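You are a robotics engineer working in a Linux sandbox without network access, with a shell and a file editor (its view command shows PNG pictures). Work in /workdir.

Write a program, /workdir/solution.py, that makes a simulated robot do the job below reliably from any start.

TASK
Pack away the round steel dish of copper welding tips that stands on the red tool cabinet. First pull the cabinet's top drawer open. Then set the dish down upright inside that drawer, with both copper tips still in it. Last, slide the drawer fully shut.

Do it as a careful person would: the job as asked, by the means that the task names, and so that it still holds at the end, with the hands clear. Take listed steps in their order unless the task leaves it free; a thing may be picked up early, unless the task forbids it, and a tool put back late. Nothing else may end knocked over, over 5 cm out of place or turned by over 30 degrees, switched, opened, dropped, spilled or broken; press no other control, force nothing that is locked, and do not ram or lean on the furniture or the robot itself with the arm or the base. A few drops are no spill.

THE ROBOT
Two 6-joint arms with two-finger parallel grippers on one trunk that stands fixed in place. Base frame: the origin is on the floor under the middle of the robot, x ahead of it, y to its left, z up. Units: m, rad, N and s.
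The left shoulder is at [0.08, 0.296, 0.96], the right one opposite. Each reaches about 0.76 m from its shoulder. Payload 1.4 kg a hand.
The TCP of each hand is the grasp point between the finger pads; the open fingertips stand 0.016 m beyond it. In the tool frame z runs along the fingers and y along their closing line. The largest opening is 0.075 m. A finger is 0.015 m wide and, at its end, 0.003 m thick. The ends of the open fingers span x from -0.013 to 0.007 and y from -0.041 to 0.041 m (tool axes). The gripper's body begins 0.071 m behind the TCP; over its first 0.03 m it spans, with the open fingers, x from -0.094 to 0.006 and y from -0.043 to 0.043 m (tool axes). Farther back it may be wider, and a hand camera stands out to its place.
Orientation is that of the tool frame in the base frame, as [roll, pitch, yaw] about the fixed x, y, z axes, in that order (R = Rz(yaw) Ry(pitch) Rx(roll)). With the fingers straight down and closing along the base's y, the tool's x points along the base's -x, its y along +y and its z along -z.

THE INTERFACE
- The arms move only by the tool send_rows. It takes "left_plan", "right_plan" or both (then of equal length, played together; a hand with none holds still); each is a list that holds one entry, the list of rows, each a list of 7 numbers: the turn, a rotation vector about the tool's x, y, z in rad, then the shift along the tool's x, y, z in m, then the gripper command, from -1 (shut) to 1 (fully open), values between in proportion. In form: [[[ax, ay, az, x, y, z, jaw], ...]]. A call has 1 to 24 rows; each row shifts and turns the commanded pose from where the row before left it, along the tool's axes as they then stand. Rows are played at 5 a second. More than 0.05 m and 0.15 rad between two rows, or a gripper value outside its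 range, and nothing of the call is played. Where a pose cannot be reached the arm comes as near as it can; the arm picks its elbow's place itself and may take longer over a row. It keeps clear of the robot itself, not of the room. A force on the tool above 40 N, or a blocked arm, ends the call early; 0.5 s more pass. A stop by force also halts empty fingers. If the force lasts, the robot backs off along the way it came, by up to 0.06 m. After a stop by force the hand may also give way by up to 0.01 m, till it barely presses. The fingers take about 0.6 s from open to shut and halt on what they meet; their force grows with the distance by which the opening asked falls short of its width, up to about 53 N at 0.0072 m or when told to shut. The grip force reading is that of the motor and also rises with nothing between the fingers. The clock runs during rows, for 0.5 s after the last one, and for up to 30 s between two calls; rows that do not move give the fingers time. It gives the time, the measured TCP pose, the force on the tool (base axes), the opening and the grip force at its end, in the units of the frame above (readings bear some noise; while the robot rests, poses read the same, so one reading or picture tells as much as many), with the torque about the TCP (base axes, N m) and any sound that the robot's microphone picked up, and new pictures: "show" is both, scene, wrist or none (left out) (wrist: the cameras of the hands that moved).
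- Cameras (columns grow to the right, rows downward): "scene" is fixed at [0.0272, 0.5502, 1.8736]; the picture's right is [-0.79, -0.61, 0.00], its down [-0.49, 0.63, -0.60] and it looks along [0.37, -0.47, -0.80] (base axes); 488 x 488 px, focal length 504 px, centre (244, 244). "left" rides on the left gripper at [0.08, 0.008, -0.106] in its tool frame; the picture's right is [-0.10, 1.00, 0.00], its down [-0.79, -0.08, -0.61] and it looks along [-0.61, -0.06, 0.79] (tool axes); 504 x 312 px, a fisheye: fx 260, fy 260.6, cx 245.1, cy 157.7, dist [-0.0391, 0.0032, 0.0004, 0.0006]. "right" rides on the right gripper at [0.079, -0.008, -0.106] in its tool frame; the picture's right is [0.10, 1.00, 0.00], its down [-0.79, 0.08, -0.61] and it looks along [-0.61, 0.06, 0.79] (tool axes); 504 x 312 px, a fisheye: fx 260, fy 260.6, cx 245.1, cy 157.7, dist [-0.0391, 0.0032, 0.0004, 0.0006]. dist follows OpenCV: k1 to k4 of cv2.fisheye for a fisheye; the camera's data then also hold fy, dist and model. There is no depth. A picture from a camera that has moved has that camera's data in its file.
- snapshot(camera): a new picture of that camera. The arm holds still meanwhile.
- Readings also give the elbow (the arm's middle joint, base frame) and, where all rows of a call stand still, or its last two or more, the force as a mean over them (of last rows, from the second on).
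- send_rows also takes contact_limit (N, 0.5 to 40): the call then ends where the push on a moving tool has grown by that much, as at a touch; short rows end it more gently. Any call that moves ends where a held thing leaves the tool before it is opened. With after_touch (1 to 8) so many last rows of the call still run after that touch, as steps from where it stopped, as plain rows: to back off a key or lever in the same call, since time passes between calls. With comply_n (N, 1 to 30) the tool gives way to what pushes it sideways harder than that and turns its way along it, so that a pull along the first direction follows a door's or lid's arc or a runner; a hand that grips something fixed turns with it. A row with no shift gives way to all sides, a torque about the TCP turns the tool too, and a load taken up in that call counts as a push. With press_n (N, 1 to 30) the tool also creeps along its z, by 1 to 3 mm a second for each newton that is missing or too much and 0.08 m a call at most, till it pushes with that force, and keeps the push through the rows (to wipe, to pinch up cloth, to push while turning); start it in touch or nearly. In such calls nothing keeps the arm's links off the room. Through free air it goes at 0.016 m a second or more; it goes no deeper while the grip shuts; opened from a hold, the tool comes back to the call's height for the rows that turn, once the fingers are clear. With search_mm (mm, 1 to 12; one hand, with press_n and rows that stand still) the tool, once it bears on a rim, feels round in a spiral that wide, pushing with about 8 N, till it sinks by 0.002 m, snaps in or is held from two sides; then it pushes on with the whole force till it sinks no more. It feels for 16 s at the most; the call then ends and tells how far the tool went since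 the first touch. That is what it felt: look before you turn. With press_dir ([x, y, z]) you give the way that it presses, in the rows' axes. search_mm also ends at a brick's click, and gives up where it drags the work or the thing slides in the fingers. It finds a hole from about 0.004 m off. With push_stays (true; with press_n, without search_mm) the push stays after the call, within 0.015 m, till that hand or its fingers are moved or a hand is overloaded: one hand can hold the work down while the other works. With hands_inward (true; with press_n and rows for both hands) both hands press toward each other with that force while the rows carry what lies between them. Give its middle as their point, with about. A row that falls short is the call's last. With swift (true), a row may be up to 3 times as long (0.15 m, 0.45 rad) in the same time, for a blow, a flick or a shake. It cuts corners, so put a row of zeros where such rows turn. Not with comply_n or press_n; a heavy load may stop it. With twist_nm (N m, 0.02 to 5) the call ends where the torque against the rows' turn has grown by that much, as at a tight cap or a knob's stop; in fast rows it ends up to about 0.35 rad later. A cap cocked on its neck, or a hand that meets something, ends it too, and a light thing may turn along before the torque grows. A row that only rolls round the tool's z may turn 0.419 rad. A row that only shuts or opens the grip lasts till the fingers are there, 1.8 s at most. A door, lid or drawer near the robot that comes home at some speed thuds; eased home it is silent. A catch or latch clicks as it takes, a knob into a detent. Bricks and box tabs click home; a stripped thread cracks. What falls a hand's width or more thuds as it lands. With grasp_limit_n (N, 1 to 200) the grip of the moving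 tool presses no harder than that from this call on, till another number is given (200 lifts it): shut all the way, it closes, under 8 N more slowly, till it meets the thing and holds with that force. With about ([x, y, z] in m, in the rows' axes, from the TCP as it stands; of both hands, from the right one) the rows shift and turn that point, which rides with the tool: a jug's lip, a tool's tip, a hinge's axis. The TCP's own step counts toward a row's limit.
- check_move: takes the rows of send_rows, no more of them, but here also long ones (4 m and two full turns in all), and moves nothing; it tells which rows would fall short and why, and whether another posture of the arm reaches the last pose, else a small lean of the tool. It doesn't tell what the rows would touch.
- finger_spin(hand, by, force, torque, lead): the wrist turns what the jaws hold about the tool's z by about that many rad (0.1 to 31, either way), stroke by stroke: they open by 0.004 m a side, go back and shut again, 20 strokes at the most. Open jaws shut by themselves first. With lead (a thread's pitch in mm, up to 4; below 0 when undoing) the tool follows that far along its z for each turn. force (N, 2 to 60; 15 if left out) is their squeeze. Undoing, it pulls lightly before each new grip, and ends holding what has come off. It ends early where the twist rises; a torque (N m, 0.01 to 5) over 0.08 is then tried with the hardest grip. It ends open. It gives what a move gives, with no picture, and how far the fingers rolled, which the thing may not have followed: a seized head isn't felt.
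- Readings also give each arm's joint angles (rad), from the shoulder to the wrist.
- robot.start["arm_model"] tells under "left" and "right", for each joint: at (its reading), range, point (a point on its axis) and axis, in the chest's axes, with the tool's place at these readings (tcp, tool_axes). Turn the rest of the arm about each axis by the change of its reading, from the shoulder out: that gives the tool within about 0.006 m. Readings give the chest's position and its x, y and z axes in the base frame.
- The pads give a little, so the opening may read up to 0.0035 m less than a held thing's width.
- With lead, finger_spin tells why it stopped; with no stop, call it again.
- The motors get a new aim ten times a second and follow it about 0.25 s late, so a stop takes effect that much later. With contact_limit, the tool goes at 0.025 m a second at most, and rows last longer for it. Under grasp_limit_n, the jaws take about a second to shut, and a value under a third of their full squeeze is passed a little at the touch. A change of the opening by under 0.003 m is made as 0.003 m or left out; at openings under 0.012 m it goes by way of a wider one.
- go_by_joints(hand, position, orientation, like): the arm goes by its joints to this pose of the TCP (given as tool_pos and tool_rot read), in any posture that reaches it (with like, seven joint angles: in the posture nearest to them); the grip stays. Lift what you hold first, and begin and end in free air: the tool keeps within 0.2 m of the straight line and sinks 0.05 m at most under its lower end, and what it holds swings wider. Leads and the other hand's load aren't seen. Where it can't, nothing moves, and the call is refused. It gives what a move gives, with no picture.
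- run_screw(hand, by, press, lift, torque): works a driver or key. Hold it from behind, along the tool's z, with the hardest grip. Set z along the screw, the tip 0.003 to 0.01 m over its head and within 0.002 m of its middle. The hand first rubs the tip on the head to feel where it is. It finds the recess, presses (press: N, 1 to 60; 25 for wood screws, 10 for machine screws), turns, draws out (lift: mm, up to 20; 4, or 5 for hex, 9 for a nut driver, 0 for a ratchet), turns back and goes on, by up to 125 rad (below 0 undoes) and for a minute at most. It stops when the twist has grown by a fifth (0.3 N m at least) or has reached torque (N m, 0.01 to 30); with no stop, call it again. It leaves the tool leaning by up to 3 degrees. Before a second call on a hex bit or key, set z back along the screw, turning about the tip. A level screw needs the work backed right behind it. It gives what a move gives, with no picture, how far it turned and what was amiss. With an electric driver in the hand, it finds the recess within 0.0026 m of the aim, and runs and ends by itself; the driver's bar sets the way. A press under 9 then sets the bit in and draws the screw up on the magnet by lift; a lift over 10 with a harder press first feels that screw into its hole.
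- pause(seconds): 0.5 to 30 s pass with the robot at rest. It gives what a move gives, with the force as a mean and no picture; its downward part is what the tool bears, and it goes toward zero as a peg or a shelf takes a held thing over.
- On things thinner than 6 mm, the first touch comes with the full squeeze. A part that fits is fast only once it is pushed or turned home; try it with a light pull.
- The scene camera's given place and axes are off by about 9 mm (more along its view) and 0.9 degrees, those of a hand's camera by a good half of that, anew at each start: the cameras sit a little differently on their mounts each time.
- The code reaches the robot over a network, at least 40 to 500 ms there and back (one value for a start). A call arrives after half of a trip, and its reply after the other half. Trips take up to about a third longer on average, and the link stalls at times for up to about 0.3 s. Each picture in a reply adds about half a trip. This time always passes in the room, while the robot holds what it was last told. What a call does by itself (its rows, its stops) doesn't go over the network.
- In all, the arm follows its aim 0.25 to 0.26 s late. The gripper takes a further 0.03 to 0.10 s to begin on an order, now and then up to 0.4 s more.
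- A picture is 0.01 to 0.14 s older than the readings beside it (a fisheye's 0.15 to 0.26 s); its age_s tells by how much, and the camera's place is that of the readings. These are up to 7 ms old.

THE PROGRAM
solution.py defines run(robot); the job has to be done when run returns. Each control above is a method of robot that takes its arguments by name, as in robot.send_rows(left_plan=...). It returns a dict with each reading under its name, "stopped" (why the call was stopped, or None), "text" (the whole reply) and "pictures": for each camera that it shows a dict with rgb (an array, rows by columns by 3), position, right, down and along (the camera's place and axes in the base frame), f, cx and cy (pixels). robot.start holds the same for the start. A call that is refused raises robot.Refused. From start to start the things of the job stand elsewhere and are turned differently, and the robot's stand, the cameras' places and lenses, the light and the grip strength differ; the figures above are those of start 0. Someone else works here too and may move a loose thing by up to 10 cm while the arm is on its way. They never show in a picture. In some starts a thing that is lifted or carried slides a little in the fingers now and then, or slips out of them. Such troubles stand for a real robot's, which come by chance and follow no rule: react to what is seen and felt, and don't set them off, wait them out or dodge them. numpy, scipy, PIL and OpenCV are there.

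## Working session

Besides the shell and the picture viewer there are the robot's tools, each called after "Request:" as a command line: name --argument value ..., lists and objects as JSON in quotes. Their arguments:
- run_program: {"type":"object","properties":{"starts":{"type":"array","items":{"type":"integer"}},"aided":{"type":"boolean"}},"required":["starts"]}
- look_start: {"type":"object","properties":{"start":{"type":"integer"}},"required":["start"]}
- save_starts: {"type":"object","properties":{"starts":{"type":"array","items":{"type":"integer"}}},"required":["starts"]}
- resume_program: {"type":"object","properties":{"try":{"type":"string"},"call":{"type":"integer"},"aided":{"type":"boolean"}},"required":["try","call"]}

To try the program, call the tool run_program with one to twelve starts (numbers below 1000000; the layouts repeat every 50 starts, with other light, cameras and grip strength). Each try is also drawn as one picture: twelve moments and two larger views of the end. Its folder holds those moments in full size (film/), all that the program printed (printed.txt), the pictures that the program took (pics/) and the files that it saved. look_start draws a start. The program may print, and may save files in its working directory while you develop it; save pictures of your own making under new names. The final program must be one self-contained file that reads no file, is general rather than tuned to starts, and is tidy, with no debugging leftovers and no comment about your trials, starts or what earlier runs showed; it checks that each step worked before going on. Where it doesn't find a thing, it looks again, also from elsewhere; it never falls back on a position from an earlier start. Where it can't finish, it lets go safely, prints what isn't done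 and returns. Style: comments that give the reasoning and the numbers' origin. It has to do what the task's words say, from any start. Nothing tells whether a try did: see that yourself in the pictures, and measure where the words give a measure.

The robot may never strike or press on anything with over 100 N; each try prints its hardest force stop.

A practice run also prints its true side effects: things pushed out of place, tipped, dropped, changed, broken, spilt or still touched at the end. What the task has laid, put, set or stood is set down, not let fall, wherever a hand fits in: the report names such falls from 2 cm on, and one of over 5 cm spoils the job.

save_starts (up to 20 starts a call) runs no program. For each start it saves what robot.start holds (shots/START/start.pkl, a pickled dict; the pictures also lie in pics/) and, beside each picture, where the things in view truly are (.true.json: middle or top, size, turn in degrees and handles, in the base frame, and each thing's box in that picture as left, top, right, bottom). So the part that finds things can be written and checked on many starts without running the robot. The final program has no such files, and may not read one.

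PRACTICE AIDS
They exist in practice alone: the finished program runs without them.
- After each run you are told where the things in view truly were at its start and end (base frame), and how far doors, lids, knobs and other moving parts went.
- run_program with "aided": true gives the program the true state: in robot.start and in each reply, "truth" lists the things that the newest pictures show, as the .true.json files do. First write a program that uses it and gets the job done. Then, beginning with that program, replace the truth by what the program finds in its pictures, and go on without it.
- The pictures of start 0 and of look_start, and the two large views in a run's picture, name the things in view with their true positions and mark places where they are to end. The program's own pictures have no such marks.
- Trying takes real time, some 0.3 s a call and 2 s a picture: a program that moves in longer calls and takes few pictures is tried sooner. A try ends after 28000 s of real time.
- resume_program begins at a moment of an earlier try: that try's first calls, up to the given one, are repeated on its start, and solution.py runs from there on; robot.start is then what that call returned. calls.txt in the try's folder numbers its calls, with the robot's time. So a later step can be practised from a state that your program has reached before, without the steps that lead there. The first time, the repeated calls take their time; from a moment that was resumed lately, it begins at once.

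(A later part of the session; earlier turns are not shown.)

View /workdir/pics/m0.png

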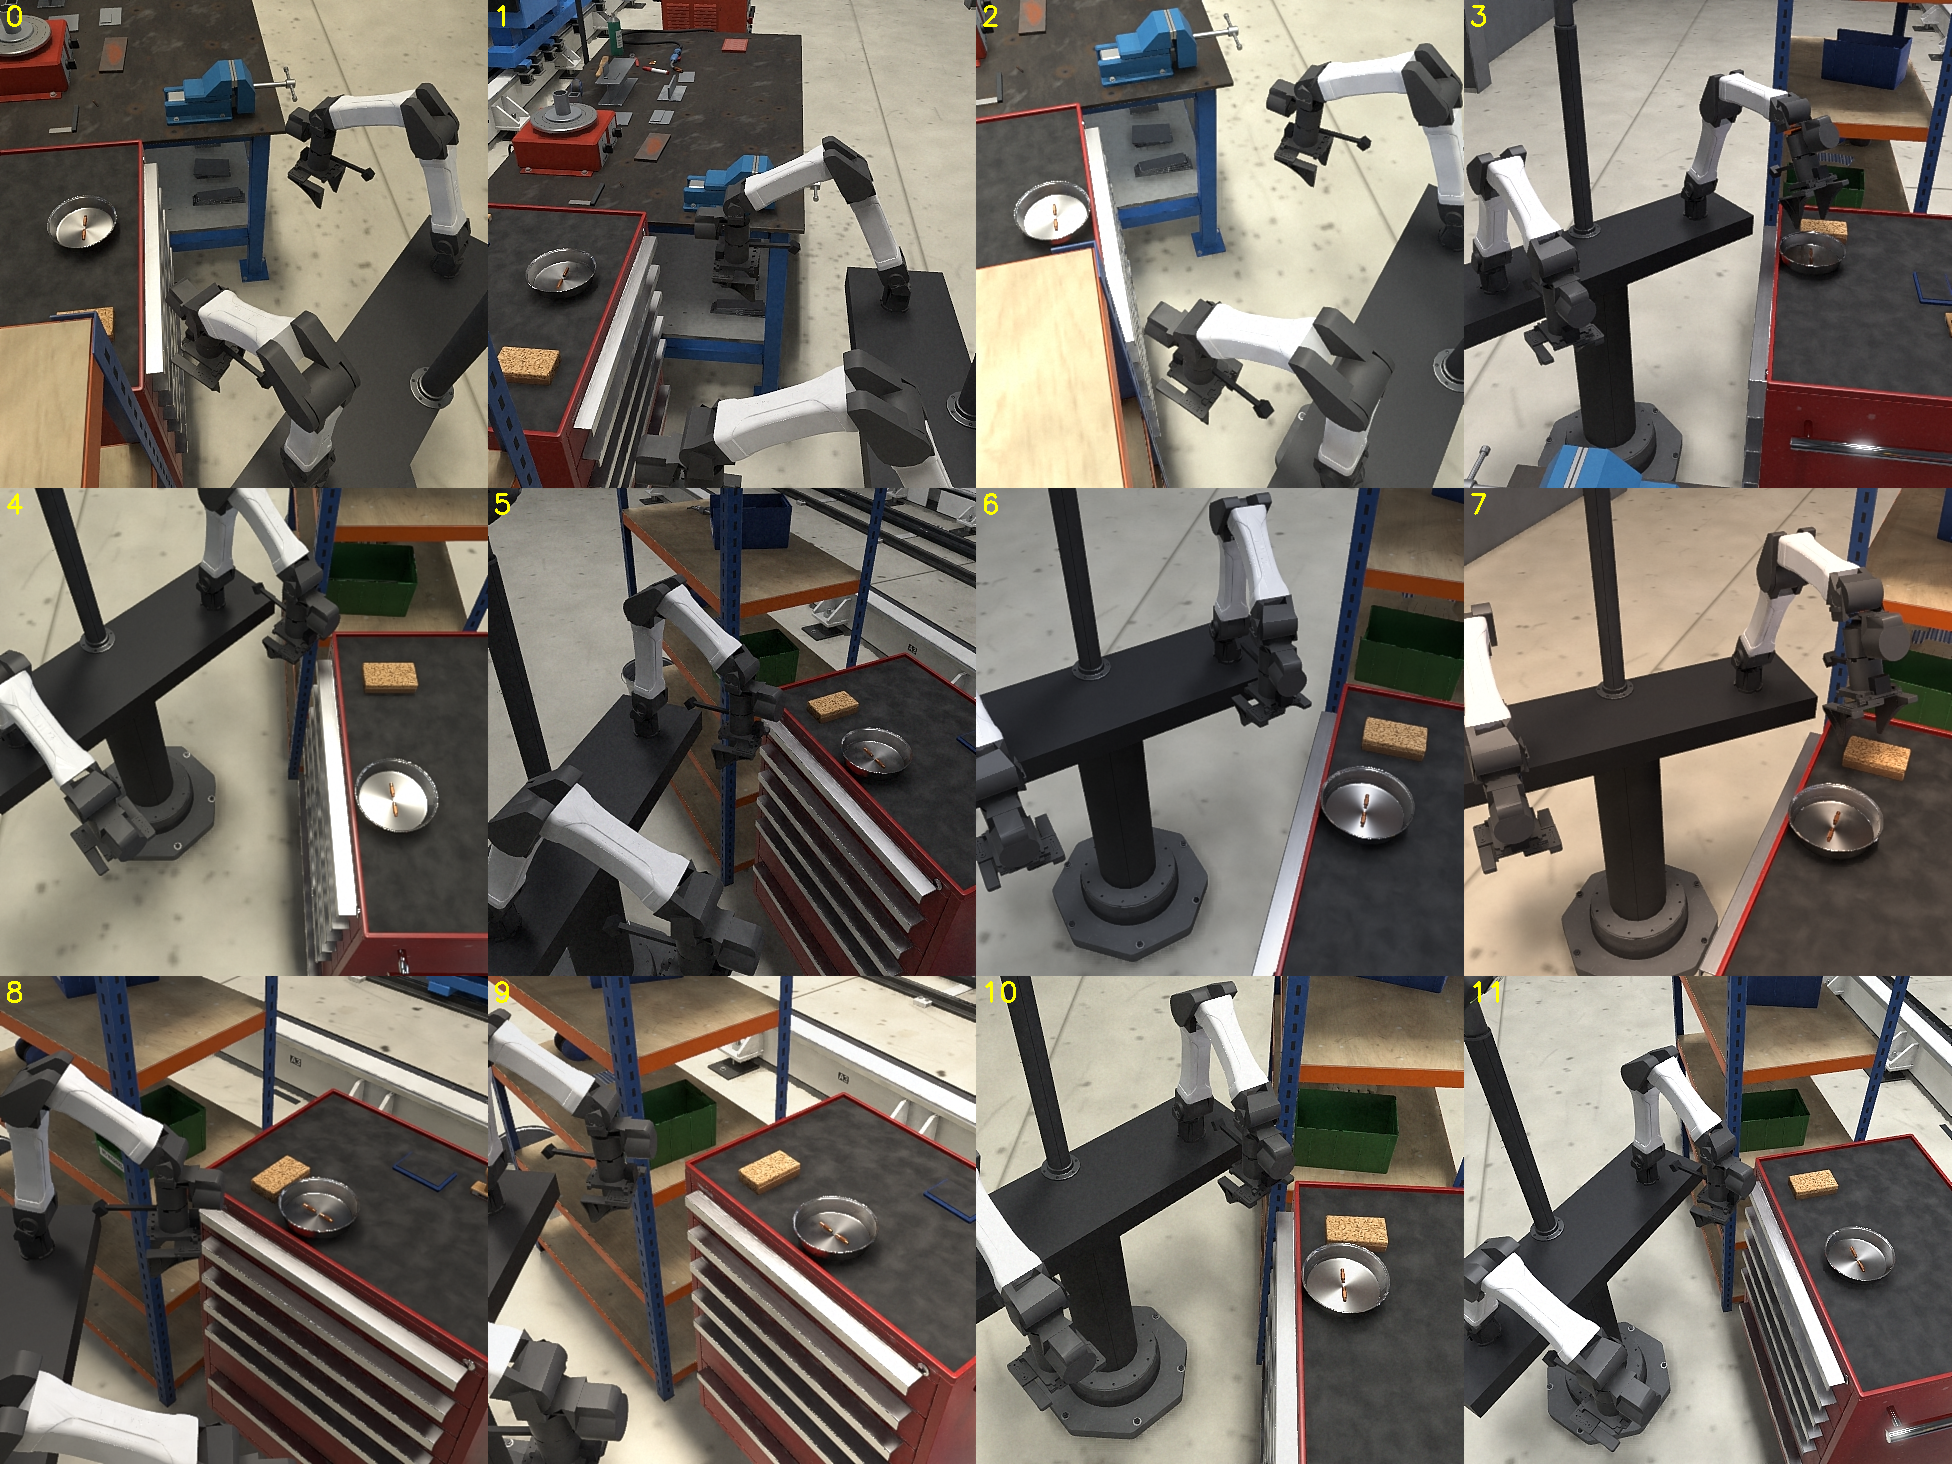

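View /workdir/pics/m1.png

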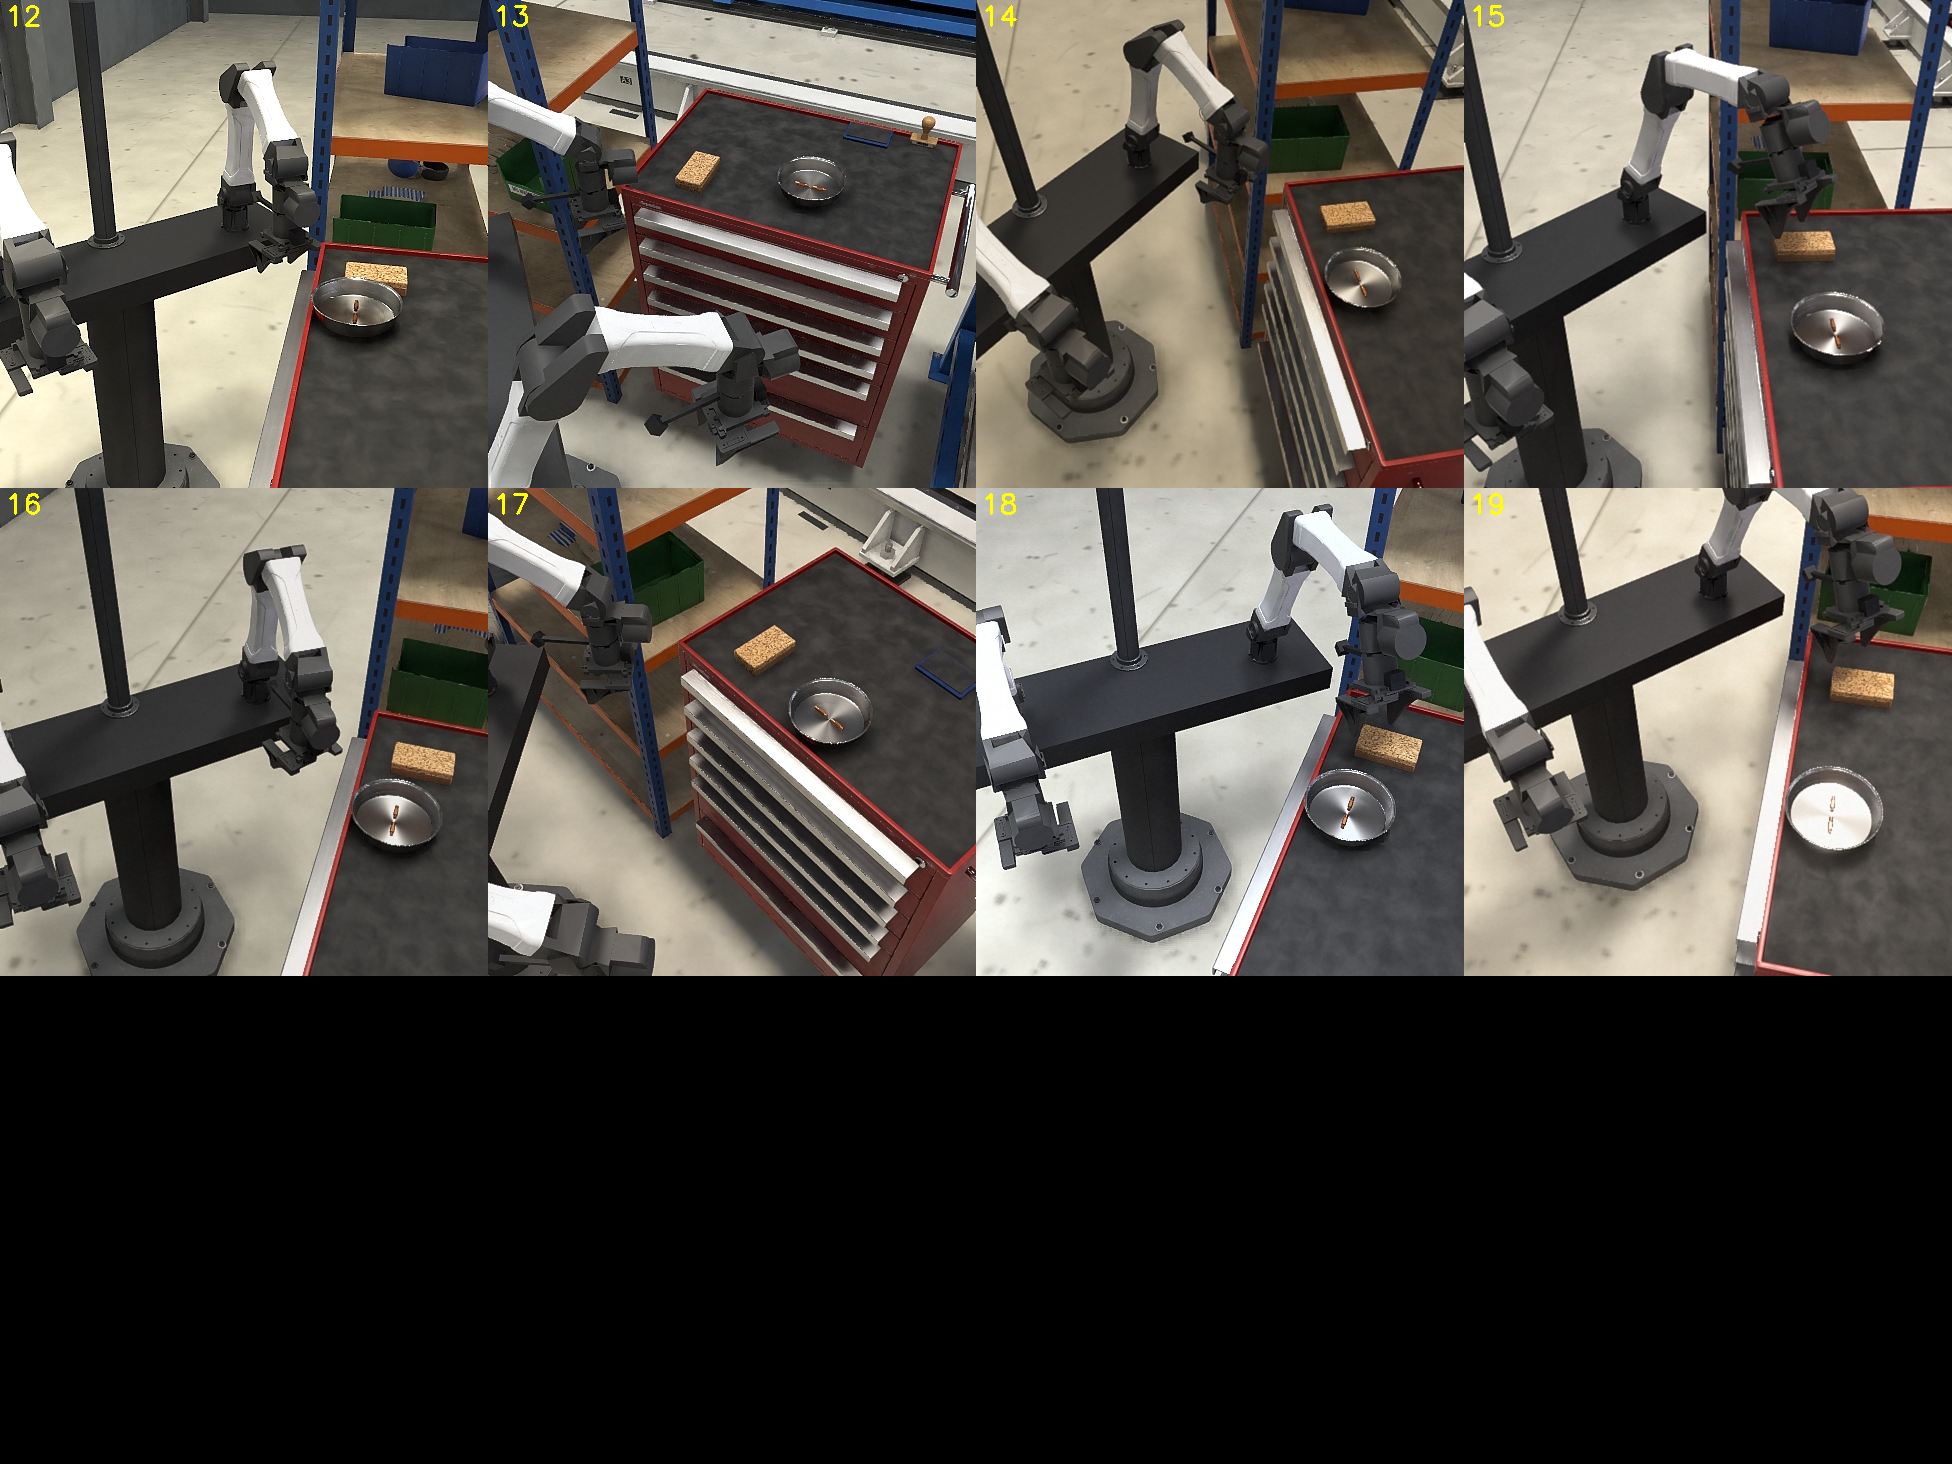

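```bash
cd /workdir; cat > lst.py <<'E'
import pickle,json,sys,glob
for s in sorted(int(p.split('/')[1]) for p in glob.glob('shots/*')):
    d=pickle.load(open(f'shots/{s}/start.pkl','rb'))
    th={}
    for c in ('scene','left','right'):
        for t in json.load(open(f'shots/{s}/pics/000_{c}.true.json'))['things']:
            th[(t['name'],tuple(t['centre']))]=t
    p=d['pictures']['scene']
    print(s,'L',d['left_tool_pos'],'R',d['right_tool_pos'],'cam',p['position'],p['along'],p['f'],p['rgb'].shape)
    for (n,c),t in sorted(th.items()):
        if 'vice' in n: continue
        print('    ',n,c,t.get('handles',''),t.get('axis',''),t.get('size',''),t.get('yaw',''),t.get('shut_open',''))
E
python3 lst.py
```

```text
0 L [0.2953, 0.2444, 0.889] R [0.3978, -0.2996, 0.8845] cam [0.0272 0.5502 1.8736] [ 0.3696 -0.4743 -0.799 ] 503.8 (488, 488, 3)
     new contact tip (0.726, 0.217, 0.977)   [0.028, 0.008, 0.007] -45.0 
     sanding block (0.552, 0.368, 0.975)   [0.11, 0.062, 0.03] 45.0 
     second tool cabinet drawer (0.708, 0.241, 0.779) [[0.593, 0.126, 0.819]] [-0.71, -0.71, 0.0]   [0.0, 0.375]
     steel parts dish (0.74, 0.203, 0.981)   [0.15, 0.146, 0.042] -45.0 
     top tool cabinet drawer (0.708, 0.241, 0.872) [[0.593, 0.126, 0.912]] [-0.71, -0.71, 0.0]   [0.0, 0.375]
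1 L [0.3969, 0.2996, 0.886] R [0.3975, -0.3007, 0.8846] cam [0.355  0.7527 1.785 ] [ 0.077  -0.7946 -0.6023] 576.0 (488, 488, 3)
     new contact tip (0.814, -0.2, 0.977)   [0.028, 0.008, 0.007] -90.0 
     new contact tip (0.814, -0.16, 0.977)   [0.028, 0.008, 0.007] -90.0 
     steel parts dish (0.814, -0.18, 0.981)   [0.15, 0.146, 0.042] -90.0 
     top tool cabinet drawer (0.821, -0.13, 0.872) [[0.658, -0.13, 0.912]] [-1.0, 0.0, 0.0]   [0.0, 0.375]
2 L [0.3051, 0.3006, 0.8852] R [0.3979, -0.3031, 0.8844] cam [0.1205 0.6136 1.9009] [ 0.3091 -0.4845 -0.8184] 572.5 (488, 488, 3)
     parts bin (0.368, 0.65, 0.86) [[0.282, 0.574, 0.863]]  [0.15, 0.235, 0.125] -49.0 
     sanding block (0.658, 0.332, 0.975)   [0.11, 0.062, 0.03] 45.0 
     steel parts dish (0.774, 0.174, 0.981)   [0.15, 0.146, 0.042] -45.0 
     top tool cabinet drawer (0.814, 0.206, 0.872) [[0.699, 0.091, 0.912]] [-0.71, -0.71, 0.0]   [0.0, 0.375]
3 L [0.496, 0.297, 1.0369] R [0.394, -0.3025, 0.8847] cam [ 1.4042 -0.7191  1.7881] [-0.6774  0.529  -0.5112] 670.4 (488, 488, 3)
     ink pad (0.782, 0.392, 0.966)   [0.11, 0.072, 0.013] -45.0 
     new contact tip (0.535, 0.272, 0.977)   [0.028, 0.008, 0.007] -45.0 
     new contact tip (0.563, 0.243, 0.977)   [0.028, 0.008, 0.007] -45.0 
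     rubber stamp (0.888, 0.314, 0.999) [[0.888, 0.314, 1.021]]  [0.062, 0.032, 0.078] -45.0 
     sanding block (0.481, 0.368, 0.975)   [0.11, 0.062, 0.03] 45.0 
     second tool cabinet drawer (0.637, 0.241, 0.779) [[0.522, 0.126, 0.819]] [-0.71, -0.71, 0.0]   [0.0, 0.375]
     steel parts dish (0.549, 0.257, 0.981)   [0.15, 0.146, 0.042] -45.0 
     third tool cabinet drawer (0.637, 0.241, 0.685) [[0.522, 0.126, 0.725]] [-0.71, -0.71, 0.0]   [0.0, 0.375]
     top tool cabinet drawer (0.637, 0.241, 0.872) [[0.522, 0.126, 0.912]] [-0.71, -0.71, 0.0]   [0.0, 0.375]
4 L [0.3067, 0.2985, 0.8854] R [0.3978, -0.3001, 0.8846] cam [ 0.9209 -0.4372  1.9484] [-0.385   0.3891 -0.8369] 577.4 (488, 488, 3)
     parts bin (0.297, 0.65, 0.86) [[0.211, 0.574, 0.863]]  [0.15, 0.235, 0.125] -49.0 
     sanding block (0.587, 0.332, 0.975)   [0.11, 0.062, 0.03] 45.0 
     steel parts dish (0.772, 0.105, 0.981)   [0.15, 0.146, 0.042] -45.0 
     top tool cabinet drawer (0.743, 0.206, 0.872) [[0.628, 0.091, 0.912]] [-0.71, -0.71, 0.0]   [0.0, 0.375]
5 L [0.2961, 0.2449, 0.8889] R [0.3979, -0.3002, 0.8844] cam [ 0.6176 -0.7011  1.7446] [-0.2448  0.7443 -0.6214] 543.9 (488, 488, 3)
     new contact tip (0.622, 0.255, 0.977)   [0.028, 0.008, 0.007] -45.0 
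     new contact tip (0.65, 0.227, 0.977)   [0.028, 0.008, 0.007] -45.0 
     sanding block (0.516, 0.403, 0.975)   [0.11, 0.062, 0.03] 45.0 
     second tool cabinet drawer (0.673, 0.277, 0.779) [[0.557, 0.161, 0.819]] [-0.71, -0.71, 0.0]   [0.0, 0.375]
     steel parts dish (0.636, 0.241, 0.981)   [0.15, 0.146, 0.042] -45.0 
     third tool cabinet drawer (0.673, 0.277, 0.685) [[0.557, 0.161, 0.725]] [-0.71, -0.71, 0.0]   [0.0, 0.375]
     top tool cabinet drawer (0.673, 0.277, 0.872) [[0.557, 0.161, 0.912]] [-0.71, -0.71, 0.0]   [0.0, 0.375]
6 L [0.296, 0.2447, 0.8897] R [0.3977, -0.3003, 0.8854] cam [ 1.1574 -0.3407  1.8403] [-0.6324  0.3473 -0.6925] 670.4 (488, 488, 3)
     new contact tip (0.647, 0.23, 0.977)   [0.028, 0.008, 0.007] -45.0 
     new contact tip (0.675, 0.202, 0.977)   [0.028, 0.008, 0.007] -45.0 
     sanding block (0.552, 0.368, 0.975)   [0.11, 0.062, 0.03] 45.0 
     second tool cabinet drawer (0.708, 0.241, 0.779) [[0.593, 0.126, 0.819]] [-0.71, -0.71, 0.0]   [0.0, 0.375]
     steel parts dish (0.661, 0.216, 0.981)   [0.15, 0.146, 0.042] -45.0 
     top tool cabinet drawer (0.708, 0.241, 0.872) [[0.593, 0.126, 0.912]] [-0.71, -0.71, 0.0]   [0.0, 0.375]
7 L [0.4975, 0.3016, 1.0373] R [0.3969, -0.3016, 0.8844] cam [ 1.2512 -0.3212  1.7491] [-0.7271  0.3018 -0.6167] 670.4 (488, 488, 3)
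     ink pad (0.871, 0.303, 0.966)   [0.11, 0.072, 0.013] -45.0 
     new contact tip (0.624, 0.182, 0.977)   [0.028, 0.008, 0.007] -45.0 
     new contact tip (0.652, 0.154, 0.977)   [0.028, 0.008, 0.007] -45.0 
     sanding block (0.516, 0.332, 0.975)   [0.11, 0.062, 0.03] 45.0 
     second tool cabinet drawer (0.673, 0.206, 0.779) [[0.557, 0.091, 0.819]] [-0.71, -0.71, 0.0]   [0.0, 0.375]
     steel parts dish (0.638, 0.168, 0.981)   [0.15, 0.146, 0.042] -45.0 
     third tool cabinet drawer (0.673, 0.206, 0.685) [[0.557, 0.091, 0.725]] [-0.71, -0.71, 0.0]   [0.0, 0.375]
     top tool cabinet drawer (0.673, 0.206, 0.872) [[0.557, 0.091, 0.912]] [-0.71, -0.71, 0.0]   [0.0, 0.375]
8 L [0.2998, 0.2444, 0.8848] R [0.3951, -0.3025, 0.8845] cam [ 0.4526 -0.6658  1.8179] [ 0.0271  0.7211 -0.6923] 670.4 (488, 488, 3)
     new contact tip (0.6, 0.276, 0.977)   [0.028, 0.008, 0.007] -45.0 
     new contact tip (0.629, 0.248, 0.977)   [0.028, 0.008, 0.007] -45.0 
     parts bin (0.262, 0.685, 0.86) [[0.176, 0.61, 0.863]]  [0.15, 0.235, 0.125] -49.0 
     sanding block (0.552, 0.368, 0.975)   [0.11, 0.062, 0.03] 45.0 
     second tool cabinet drawer (0.708, 0.241, 0.779) [[0.593, 0.126, 0.819]] [-0.71, -0.71, 0.0]   [0.0, 0.375]
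     steel parts dish (0.614, 0.262, 0.981)   [0.15, 0.146, 0.042] -45.0 
     top tool cabinet drawer (0.708, 0.241, 0.872) [[0.593, 0.126, 0.912]] [-0.71, -0.71, 0.0]   [0.0, 0.375]
9 L [0.3058, 0.2982, 0.8857] R [0.3971, -0.3007, 0.8853] cam [ 0.7207 -0.7368  1.7629] [-0.087   0.7521 -0.6533] 670.4 (488, 488, 3)
     parts bin (0.368, 0.65, 0.86) [[0.282, 0.574, 0.863]]  [0.15, 0.235, 0.125] -49.0 
     sanding block (0.658, 0.332, 0.975)   [0.11, 0.062, 0.03] 45.0 
     steel parts dish (0.787, 0.161, 0.981)   [0.15, 0.146, 0.042] -45.0 
     top tool cabinet drawer (0.814, 0.206, 0.872) [[0.699, 0.091, 0.912]] [-0.71, -0.71, 0.0]   [0.0, 0.375]
10 L [0.2992, 0.2444, 0.8862] R [0.3978, -0.3002, 0.8855] cam [ 1.0367 -0.4661  1.9132] [-0.4988  0.4477 -0.7422] 670.4 (488, 488, 3)
     new contact tip (0.639, 0.168, 0.977)   [0.028, 0.008, 0.007] -45.0 
     new contact tip (0.667, 0.139, 0.977)   [0.028, 0.008, 0.007] -45.0 
     parts bin (0.297, 0.579, 0.86) [[0.211, 0.504, 0.863]]  [0.15, 0.235, 0.125] -49.0 
     sanding block (0.587, 0.262, 0.975)   [0.11, 0.062, 0.03] 45.0 
     steel parts dish (0.653, 0.153, 0.981)   [0.15, 0.146, 0.042] -45.0 
     top tool cabinet drawer (0.743, 0.135, 0.872) [[0.628, 0.02, 0.912]] [-0.71, -0.71, 0.0]   [0.0, 0.375]
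11 L [0.2957, 0.2466, 0.889] R [0.3975, -0.2999, 0.8845] cam [ 0.8108 -0.5332  1.8627] [-0.3735  0.5717 -0.7305] 510.3 (488, 488, 3)
     new contact tip (0.686, 0.247, 0.977)   [0.028, 0.008, 0.007] -45.0 
     new contact tip (0.714, 0.219, 0.977)   [0.028, 0.008, 0.007] -45.0 
     sanding block (0.516, 0.403, 0.975)   [0.11, 0.062, 0.03] 45.0 
     second tool cabinet drawer (0.673, 0.277, 0.779) [[0.557, 0.161, 0.819]] [-0.71, -0.71, 0.0]   [0.0, 0.375]
     steel parts dish (0.7, 0.233, 0.981)   [0.15, 0.146, 0.042] -45.0 
     third tool cabinet drawer (0.673, 0.277, 0.685) [[0.557, 0.161, 0.725]] [-0.71, -0.71, 0.0]   [0.0, 0.375]
     top tool cabinet drawer (0.673, 0.277, 0.872) [[0.557, 0.161, 0.912]] [-0.71, -0.71, 0.0]   [0.0, 0.375]
12 L [0.2997, 0.2465, 0.8842] R [0.3975, -0.301, 0.8833] cam [ 1.3343 -0.5375  1.5847] [-0.7419  0.494  -0.4534] 670.4 (488, 488, 3)
     new contact tip (0.639, 0.167, 0.977)   [0.028, 0.008, 0.007] -45.0 
     new contact tip (0.668, 0.139, 0.977)   [0.028, 0.008, 0.007] -45.0 
     parts bin (0.297, 0.579, 0.86) [[0.211, 0.504, 0.863]]  [0.15, 0.235, 0.125] -49.0 
     sanding block (0.587, 0.262, 0.975)   [0.11, 0.062, 0.03] 45.0 
     steel parts dish (0.653, 0.153, 0.981)   [0.15, 0.146, 0.042] -45.0 
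     top tool cabinet drawer (0.743, 0.135, 0.872) [[0.628, 0.02, 0.912]] [-0.71, -0.71, 0.0]   [0.0, 0.375]
13 L [0.3004, 0.2438, 0.8859] R [0.3979, -0.3025, 0.8845] cam [ 0.2712 -0.7225  1.7892] [ 0.2619  0.6503 -0.7131] 582.0 (488, 488, 3)
     parts bin (0.297, 0.579, 0.86) [[0.211, 0.504, 0.863]]  [0.15, 0.235, 0.125] -49.0 
     sanding block (0.587, 0.262, 0.975)   [0.11, 0.062, 0.03] 45.0 
     steel parts dish (0.796, 0.117, 0.981)   [0.15, 0.146, 0.042] -45.0 
     top tool cabinet drawer (0.743, 0.135, 0.872) [[0.628, 0.02, 0.912]] [-0.71, -0.71, 0.0]   [0.0, 0.375]
14 L [0.3066, 0.3014, 0.8841] R [0.3962, -0.3024, 0.8843] cam [ 0.9445 -0.5585  1.881 ] [-0.3986  0.5444 -0.738 ] 564.6 (488, 488, 3)
     parts bin (0.368, 0.65, 0.86) [[0.282, 0.574, 0.863]]  [0.15, 0.235, 0.125] -49.0 
     sanding block (0.658, 0.332, 0.975)   [0.11, 0.062, 0.03] 45.0 
     steel parts dish (0.768, 0.18, 0.981)   [0.15, 0.146, 0.042] -45.0 
     top tool cabinet drawer (0.814, 0.206, 0.872) [[0.699, 0.091, 0.912]] [-0.71, -0.71, 0.0]   [0.0, 0.375]
15 L [0.4969, 0.303, 1.0375] R [0.3975, -0.2994, 0.8849] cam [ 1.1088 -0.5618  1.707 ] [-0.5661  0.5918 -0.5739] 670.4 (488, 488, 3)
     ink pad (0.937, 0.301, 0.966)   [0.11, 0.072, 0.013] -45.0 
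     new contact tip (0.689, 0.18, 0.977)   [0.028, 0.008, 0.007] -45.0 
     new contact tip (0.718, 0.152, 0.977)   [0.028, 0.008, 0.007] -45.0 
     sanding block (0.516, 0.332, 0.975)   [0.11, 0.062, 0.03] 45.0 
     second tool cabinet drawer (0.673, 0.206, 0.779) [[0.557, 0.091, 0.819]] [-0.71, -0.71, 0.0]   [0.0, 0.375]
     steel parts dish (0.704, 0.166, 0.981)   [0.15, 0.146, 0.042] -45.0 
     third tool cabinet drawer (0.673, 0.206, 0.685) [[0.557, 0.091, 0.725]] [-0.71, -0.71, 0.0]   [0.0, 0.375]
     top tool cabinet drawer (0.673, 0.206, 0.872) [[0.557, 0.091, 0.912]] [-0.71, -0.71, 0.0]   [0.0, 0.375]
16 L [0.3004, 0.2442, 0.885] R [0.398, -0.3024, 0.8845] cam [ 1.1727 -0.3078  1.801 ] [-0.6796  0.348  -0.6458] 670.4 (488, 488, 3)
     new contact tip (0.595, 0.282, 0.977)   [0.028, 0.008, 0.007] -45.0 
     new contact tip (0.623, 0.254, 0.977)   [0.028, 0.008, 0.007] -45.0 
     sanding block (0.516, 0.403, 0.975)   [0.11, 0.062, 0.03] 45.0 
     second tool cabinet drawer (0.673, 0.277, 0.779) [[0.557, 0.161, 0.819]] [-0.71, -0.71, 0.0]   [0.0, 0.375]
     steel parts dish (0.609, 0.268, 0.981)   [0.15, 0.146, 0.042] -45.0 
     third tool cabinet drawer (0.673, 0.277, 0.685) [[0.557, 0.161, 0.725]] [-0.71, -0.71, 0.0]   [0.0, 0.375]
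     top tool cabinet drawer (0.673, 0.277, 0.872) [[0.557, 0.161, 0.912]] [-0.71, -0.71, 0.0]   [0.0, 0.375]
17 L [0.306, 0.2998, 0.8855] R [0.3975, -0.3024, 0.8844] cam [ 0.6653 -0.5987  1.9084] [-0.039   0.6159 -0.7869] 670.4 (488, 488, 3)
     parts bin (0.368, 0.65, 0.86) [[0.282, 0.574, 0.863]]  [0.15, 0.235, 0.125] -49.0 
     sanding block (0.658, 0.332, 0.975)   [0.11, 0.062, 0.03] 45.0 
     steel parts dish (0.781, 0.167, 0.981)   [0.15, 0.146, 0.042] -45.0 
     top tool cabinet drawer (0.814, 0.206, 0.872) [[0.699, 0.091, 0.912]] [-0.71, -0.71, 0.0]   [0.0, 0.375]
18 L [0.4965, 0.2993, 1.0366] R [0.3967, -0.3025, 0.8843] cam [ 1.1473 -0.2699  1.8531] [-0.6489  0.2581 -0.7158] 670.4 (488, 488, 3)
     ink pad (0.853, 0.321, 0.966)   [0.11, 0.072, 0.013] -45.0 
     new contact tip (0.605, 0.201, 0.977)   [0.028, 0.008, 0.007] -45.0 
     new contact tip (0.634, 0.173, 0.977)   [0.028, 0.008, 0.007] -45.0 
     sanding block (0.516, 0.332, 0.975)   [0.11, 0.062, 0.03] 45.0 
     second tool cabinet drawer (0.673, 0.206, 0.779) [[0.557, 0.091, 0.819]] [-0.71, -0.71, 0.0]   [0.0, 0.375]
     steel parts dish (0.619, 0.187, 0.981)   [0.15, 0.146, 0.042] -45.0 
     third tool cabinet drawer (0.673, 0.206, 0.685) [[0.557, 0.091, 0.725]] [-0.71, -0.71, 0.0]   [0.0, 0.375]
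     top tool cabinet drawer (0.673, 0.206, 0.872) [[0.557, 0.091, 0.912]] [-0.71, -0.71, 0.0]   [0.0, 0.375]
19 L [0.4973, 0.2966, 1.0372] R [0.399, -0.2973, 0.8842] cam [ 1.095  -0.3952  1.8837] [-0.521   0.3597 -0.7741] 670.4 (488, 488, 3)
     new contact tip (0.717, 0.089, 0.977)   [0.028, 0.008, 0.007] -45.0 
     new contact tip (0.745, 0.061, 0.977)   [0.028, 0.008, 0.007] -45.0 
     parts bin (0.262, 0.614, 0.86) [[0.176, 0.539, 0.863]]  [0.15, 0.235, 0.125] -49.0 
     sanding block (0.552, 0.297, 0.975)   [0.11, 0.062, 0.03] 45.0 
     second tool cabinet drawer (0.708, 0.171, 0.779) [[0.593, 0.055, 0.819]] [-0.71, -0.71, 0.0]   [0.0, 0.375]
     steel parts dish (0.731, 0.075, 0.981)   [0.15, 0.146, 0.042] -45.0 
     third tool cabinet drawer (0.708, 0.171, 0.685) [[0.593, 0.055, 0.725]] [-0.71, -0.71, 0.0]   [0.0, 0.375]
     top tool cabinet drawer (0.708, 0.171, 0.872) [[0.593, 0.055, 0.912]] [-0.71, -0.71, 0.0]   [0.0, 0.375]
```

Request:
save_starts --starts '[20,21,22,23,24,25,26,27,28,29,30,31,32,33,34,35,36,37,38,39]'

```text
shots/20: start.pkl, pics/000_scene.true.json, pics/000_right.true.json, pics/000_left.true.json
shots/21: start.pkl, pics/000_scene.true.json, pics/000_right.true.json, pics/000_left.true.json
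shots/22: start.pkl, pics/000_scene.true.json, pics/000_right.true.json, pics/000_left.true.json
shots/23: start.pkl, pics/000_scene.true.json, pics/000_right.true.json, pics/000_left.true.json
shots/24: start.pkl, pics/000_scene.true.json, pics/000_right.true.json, pics/000_left.true.json
shots/25: start.pkl, pics/000_scene.true.json, pics/000_right.true.json, pics/000_left.true.json
shots/26: start.pkl, pics/000_scene.true.json, pics/000_right.true.json, pics/000_left.true.json
shots/27: start.pkl, pics/000_scene.true.json, pics/000_right.true.json, pics/000_left.true.json
shots/28: start.pkl, pics/000_scene.true.json, pics/000_right.true.json, pics/000_left.true.json
shots/29: start.pkl, pics/000_scene.true.json, pics/000_right.true.json, pics/000_left.true.json
shots/30: start.pkl, pics/000_scene.true.json, pics/000_right.true.json, pics/000_left.true.json
shots/31: start.pkl, pics/000_scene.true.json, pics/000_right.true.json, pics/000_left.true.json
shots/32: start.pkl, pics/000_scene.true.json, pics/000_right.true.json, pics/000_left.true.json
shots/33: start.pkl, pics/000_scene.true.json, pics/000_right.true.json, pics/000_left.true.json
shots/34: start.pkl, pics/000_scene.true.json, pics/000_right.true.json, pics/000_left.true.json
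shots/35: start.pkl, pics/000_scene.true.json, pics/000_right.true.json, pics/000_left.true.json
shots/36: start.pkl, pics/000_scene.true.json, pics/000_right.true.json, pics/000_left.true.json
shots/37: start.pkl, pics/000_scene.true.json, pics/000_right.true.json, pics/000_left.true.json
shots/38: start.pkl, pics/000_scene.true.json, pics/000_right.true.json, pics/000_left.true.json
shots/39: start.pkl, pics/000_scene.true.json, pics/000_right.true.json, pics/000_left.true.json
```

```bash
cd /workdir; cat > lst.py <<'E'
import pickle,json,sys,glob,numpy as np
def truth(s):
    th={}
    for c in ('scene','left','right'):
        for t in json.load(open(f'shots/{s}/pics/000_{c}.true.json'))['things']:
            th[t['name']]=t
    return th
if __name__=='__main__':
  for s in sorted(int(p.split('/')[1]) for p in glob.glob('shots/*')):
    d=pickle.load(open(f'shots/{s}/start.pkl','rb'))
    th=truth(s)
    p=d['pictures']['scene']
    dr=th['top tool cabinet drawer'];h=np.array(dr['handles'][0]);a=-np.array(dr['axis']);a/=np.linalg.norm(a);l=np.array([-a[1],a[0],0])
    di=np.array(th['steel parts dish']['centre'])
    f=lambda q:(round(float((q-h)@a),3),round(float((q-h)@l),3))
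    print(s,'L',np.round(d['left_tool_pos'],2),'R',np.round(d['right_tool_pos'],2),'h',h[:2],round(np.degrees(np.arctan2(a[1],a[0]))),'dish',di[:2],f(di),'Lsh',f(np.array([.06,.3,0])),'Rsh',f(np.array([.06,-.3,0])), 'dL %.2f dR %.2f'%(np.hypot(*(di[:2]-[.06,.3])),np.hypot(*(di[:2]-[.06,-.3]))))
E
python3 lst.py
python3 -c "
import pickle,cv2,numpy as np
def c(s,x,y,w=90):
    im=pickle.load(open(f'shots/{s}/start.pkl','rb'))['pictures']['scene']['rgb'][:,:,::-1]
    return cv2.resize(im[y:y+w,x:x+w],(450,450),interpolation=cv2.INTER_CUBIC)
cv2.imwrite('pics/z.png',np.vstack([np.hstack([c(18,215,398),c(17,375,345),c(9,385,360)]),np.hstack([c(17,180,160),c(1,60,380),c(19,240,398)])]))
"
```

```text
0 L [0.3  0.24 0.89] R [ 0.4  -0.3   0.88] h [0.593 0.126] 45 dish [0.74  0.203] (0.158, -0.049) Lsh (-0.254, 0.5) Rsh (-0.678, 0.076) dL 0.69 dR 0.85
1 L [0.4  0.3  0.89] R [ 0.4  -0.3   0.88] h [ 0.658 -0.13 ] 0 dish [ 0.814 -0.18 ] (0.156, -0.05) Lsh (-0.598, 0.43) Rsh (-0.598, -0.17) dL 0.89 dR 0.76
2 L [0.31 0.3  0.89] R [ 0.4  -0.3   0.88] h [0.699 0.091] 45 dish [0.774 0.174] (0.112, 0.006) Lsh (-0.304, 0.6) Rsh (-0.728, 0.175) dL 0.73 dR 0.86
3 L [0.5  0.3  1.04] R [ 0.39 -0.3   0.88] h [0.522 0.126] 45 dish [0.549 0.257] (0.112, 0.074) Lsh (-0.204, 0.45) Rsh (-0.628, 0.025) dL 0.49 dR 0.74
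4 L [0.31 0.3  0.89] R [ 0.4  -0.3   0.88] h [0.628 0.091] 45 dish [0.772 0.105] (0.112, -0.092) Lsh (-0.254, 0.549) Rsh (-0.678, 0.125) dL 0.74 dR 0.82
5 L [0.3  0.24 0.89] R [ 0.4  -0.3   0.88] h [0.557 0.161] 45 dish [0.636 0.241] (0.112, 0.001) Lsh (-0.253, 0.45) Rsh (-0.677, 0.025) dL 0.58 dR 0.79
6 L [0.3  0.24 0.89] R [ 0.4  -0.3   0.89] h [0.593 0.126] 45 dish [0.661 0.216] (0.112, 0.016) Lsh (-0.254, 0.5) Rsh (-0.678, 0.076) dL 0.61 dR 0.79
7 L [0.5  0.3  1.04] R [ 0.4  -0.3   0.88] h [0.557 0.091] 45 dish [0.638 0.168] (0.112, -0.003) Lsh (-0.204, 0.499) Rsh (-0.628, 0.075) dL 0.59 dR 0.74
8 L [0.3  0.24 0.88] R [ 0.4  -0.3   0.88] h [0.593 0.126] 45 dish [0.614 0.262] (0.111, 0.081) Lsh (-0.254, 0.5) Rsh (-0.678, 0.076) dL 0.56 dR 0.79
9 L [0.31 0.3  0.89] R [ 0.4  -0.3   0.89] h [0.699 0.091] 45 dish [0.787 0.161] (0.112, -0.013) Lsh (-0.304, 0.6) Rsh (-0.728, 0.175) dL 0.74 dR 0.86
10 L [0.3  0.24 0.89] R [ 0.4  -0.3   0.89] h [0.628 0.02 ] 45 dish [0.653 0.153] (0.112, 0.076) Lsh (-0.204, 0.6) Rsh (-0.628, 0.175) dL 0.61 dR 0.75
11 L [0.3  0.25 0.89] R [ 0.4  -0.3   0.88] h [0.557 0.161] 45 dish [0.7   0.233] (0.152, -0.05) Lsh (-0.253, 0.45) Rsh (-0.677, 0.025) dL 0.64 dR 0.83
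12 L [0.3  0.25 0.88] R [ 0.4  -0.3   0.88] h [0.628 0.02 ] 45 dish [0.653 0.153] (0.112, 0.076) Lsh (-0.204, 0.6) Rsh (-0.628, 0.175) dL 0.61 dR 0.75
13 L [0.3  0.24 0.89] R [ 0.4  -0.3   0.88] h [0.628 0.02 ] 45 dish [0.796 0.117] (0.187, -0.05) Lsh (-0.204, 0.6) Rsh (-0.628, 0.175) dL 0.76 dR 0.85
14 L [0.31 0.3  0.88] R [ 0.4  -0.3   0.88] h [0.699 0.091] 45 dish [0.768 0.18 ] (0.112, 0.014) Lsh (-0.304, 0.6) Rsh (-0.728, 0.175) dL 0.72 dR 0.86
15 L [0.5  0.3  1.04] R [ 0.4  -0.3   0.88] h [0.557 0.091] 45 dish [0.704 0.166] (0.157, -0.051) Lsh (-0.204, 0.499) Rsh (-0.628, 0.075) dL 0.66 dR 0.79
16 L [0.3  0.24 0.88] R [ 0.4  -0.3   0.88] h [0.557 0.161] 45 dish [0.609 0.268] (0.112, 0.039) Lsh (-0.253, 0.45) Rsh (-0.677, 0.025) dL 0.55 dR 0.79
17 L [0.31 0.3  0.89] R [ 0.4  -0.3   0.88] h [0.699 0.091] 45 dish [0.781 0.167] (0.112, -0.004) Lsh (-0.304, 0.6) Rsh (-0.728, 0.175) dL 0.73 dR 0.86
18 L [0.5  0.3  1.04] R [ 0.4  -0.3   0.88] h [0.557 0.091] 45 dish [0.619 0.187] (0.112, 0.024) Lsh (-0.204, 0.499) Rsh (-0.628, 0.075) dL 0.57 dR 0.74
19 L [0.5  0.3  1.04] R [ 0.4  -0.3   0.88] h [0.593 0.055] 45 dish [0.731 0.075] (0.112, -0.083) Lsh (-0.204, 0.55) Rsh (-0.628, 0.126) dL 0.71 dR 0.77
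20 L [0.5  0.3  1.04] R [ 0.4  -0.3   0.88] h [0.522 0.126] 45 dish [0.656 0.15 ] (0.112, -0.078) Lsh (-0.204, 0.45) Rsh (-0.628, 0.025) dL 0.61 dR 0.75
21 L [0.3  0.25 0.88] R [ 0.4  -0.3   0.88] h [0.557 0.161] 45 dish [0.634 0.243] (0.112, 0.004) Lsh (-0.253, 0.45) Rsh (-0.677, 0.025) dL 0.58 dR 0.79
22 L [0.3  0.24 0.89] R [ 0.4  -0.3   0.88] h [0.557 0.161] 45 dish [0.602 0.275] (0.112, 0.049) Lsh (-0.253, 0.45) Rsh (-0.677, 0.025) dL 0.54 dR 0.79
23 L [0.5  0.3  1.04] R [ 0.4  -0.3   0.89] h [0.557 0.091] 45 dish [0.703 0.103] (0.112, -0.095) Lsh (-0.204, 0.499) Rsh (-0.628, 0.075) dL 0.67 dR 0.76
24 L [0.5  0.3  1.04] R [ 0.4  -0.3   0.88] h [0.522 0.126] 45 dish [0.665 0.141] (0.112, -0.091) Lsh (-0.204, 0.45) Rsh (-0.628, 0.025) dL 0.63 dR 0.75
25 L [0.5  0.3  1.04] R [ 0.4  -0.3   0.88] h [0.557 0.091] 45 dish [0.643 0.163] (0.112, -0.01) Lsh (-0.204, 0.499) Rsh (-0.628, 0.075) dL 0.60 dR 0.74
26 L [0.3  0.24 0.88] R [ 0.4  -0.3   0.88] h [0.557 0.161] 45 dish [0.615 0.262] (0.112, 0.03) Lsh (-0.253, 0.45) Rsh (-0.677, 0.025) dL 0.56 dR 0.79
27 L [0.5  0.3  1.04] R [ 0.4  -0.3   0.88] h [0.557 0.091] 45 dish [0.694 0.112] (0.112, -0.082) Lsh (-0.204, 0.499) Rsh (-0.628, 0.075) dL 0.66 dR 0.76
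28 L [0.49 0.3  1.04] R [ 0.39 -0.3   0.88] h [0.522 0.126] 45 dish [0.577 0.229] (0.112, 0.034) Lsh (-0.204, 0.45) Rsh (-0.628, 0.025) dL 0.52 dR 0.74
29 L [0.31 0.3  0.89] R [ 0.4  -0.3   0.88] h [0.628 0.091] 45 dish [0.662 0.215] (0.112, 0.064) Lsh (-0.254, 0.549) Rsh (-0.678, 0.125) dL 0.61 dR 0.79
30 L [0.5  0.3  1.04] R [ 0.4  -0.3   0.89] h [0.593 0.055] 45 dish [0.752 0.144] (0.175, -0.049) Lsh (-0.204, 0.55) Rsh (-0.628, 0.126) dL 0.71 dR 0.82
31 L [0.5  0.3  1.04] R [ 0.39 -0.3   0.89] h [0.522 0.126] 45 dish [0.659 0.147] (0.112, -0.082) Lsh (-0.204, 0.45) Rsh (-0.628, 0.025) dL 0.62 dR 0.75
32 L [0.5  0.3  1.04] R [ 0.4  -0.3   0.88] h [0.522 0.126] 45 dish [0.602 0.204] (0.112, -0.001) Lsh (-0.204, 0.45) Rsh (-0.628, 0.025) dL 0.55 dR 0.74
33 L [0.5  0.3  1.04] R [ 0.4  -0.3   0.89] h [0.557 0.091] 45 dish [0.691 0.115] (0.112, -0.078) Lsh (-0.204, 0.499) Rsh (-0.628, 0.075) dL 0.66 dR 0.76
34 L [0.08 0.64 0.99] R [ 0.4  -0.3   0.88] h [0.38  0.458] 90 dish [0.35  0.576] (0.118, 0.03) Lsh (-0.158, 0.32) Rsh (-0.758, 0.32) dL 0.40 dR 0.92
35 L [0.5  0.3  1.04] R [ 0.4  -0.3   0.88] h [0.557 0.091] 45 dish [0.716 0.179] (0.175, -0.05) Lsh (-0.204, 0.499) Rsh (-0.628, 0.075) dL 0.67 dR 0.81
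36 L [0.49 0.3  1.04] R [ 0.4  -0.3   0.88] h [0.557 0.091] 45 dish [0.7   0.106] (0.112, -0.091) Lsh (-0.204, 0.499) Rsh (-0.628, 0.075) dL 0.67 dR 0.76
37 L [0.5  0.3  1.04] R [ 0.4  -0.3   0.88] h [0.557 0.091] 45 dish [0.694 0.156] (0.143, -0.051) Lsh (-0.204, 0.499) Rsh (-0.628, 0.075) dL 0.65 dR 0.78
38 L [0.5  0.3  1.04] R [ 0.4  -0.3   0.88] h [0.557 0.091] 45 dish [0.63  0.176] (0.112, 0.008) Lsh (-0.204, 0.499) Rsh (-0.628, 0.075) dL 0.58 dR 0.74
39 L [0.4  0.3  0.89] R [ 0.4  -0.3   0.88] h [0.33  0.508] 90 dish [0.38 0.69] (0.182, -0.05) Lsh (-0.208, 0.27) Rsh (-0.808, 0.27) dL 0.50 dR 1.04
```

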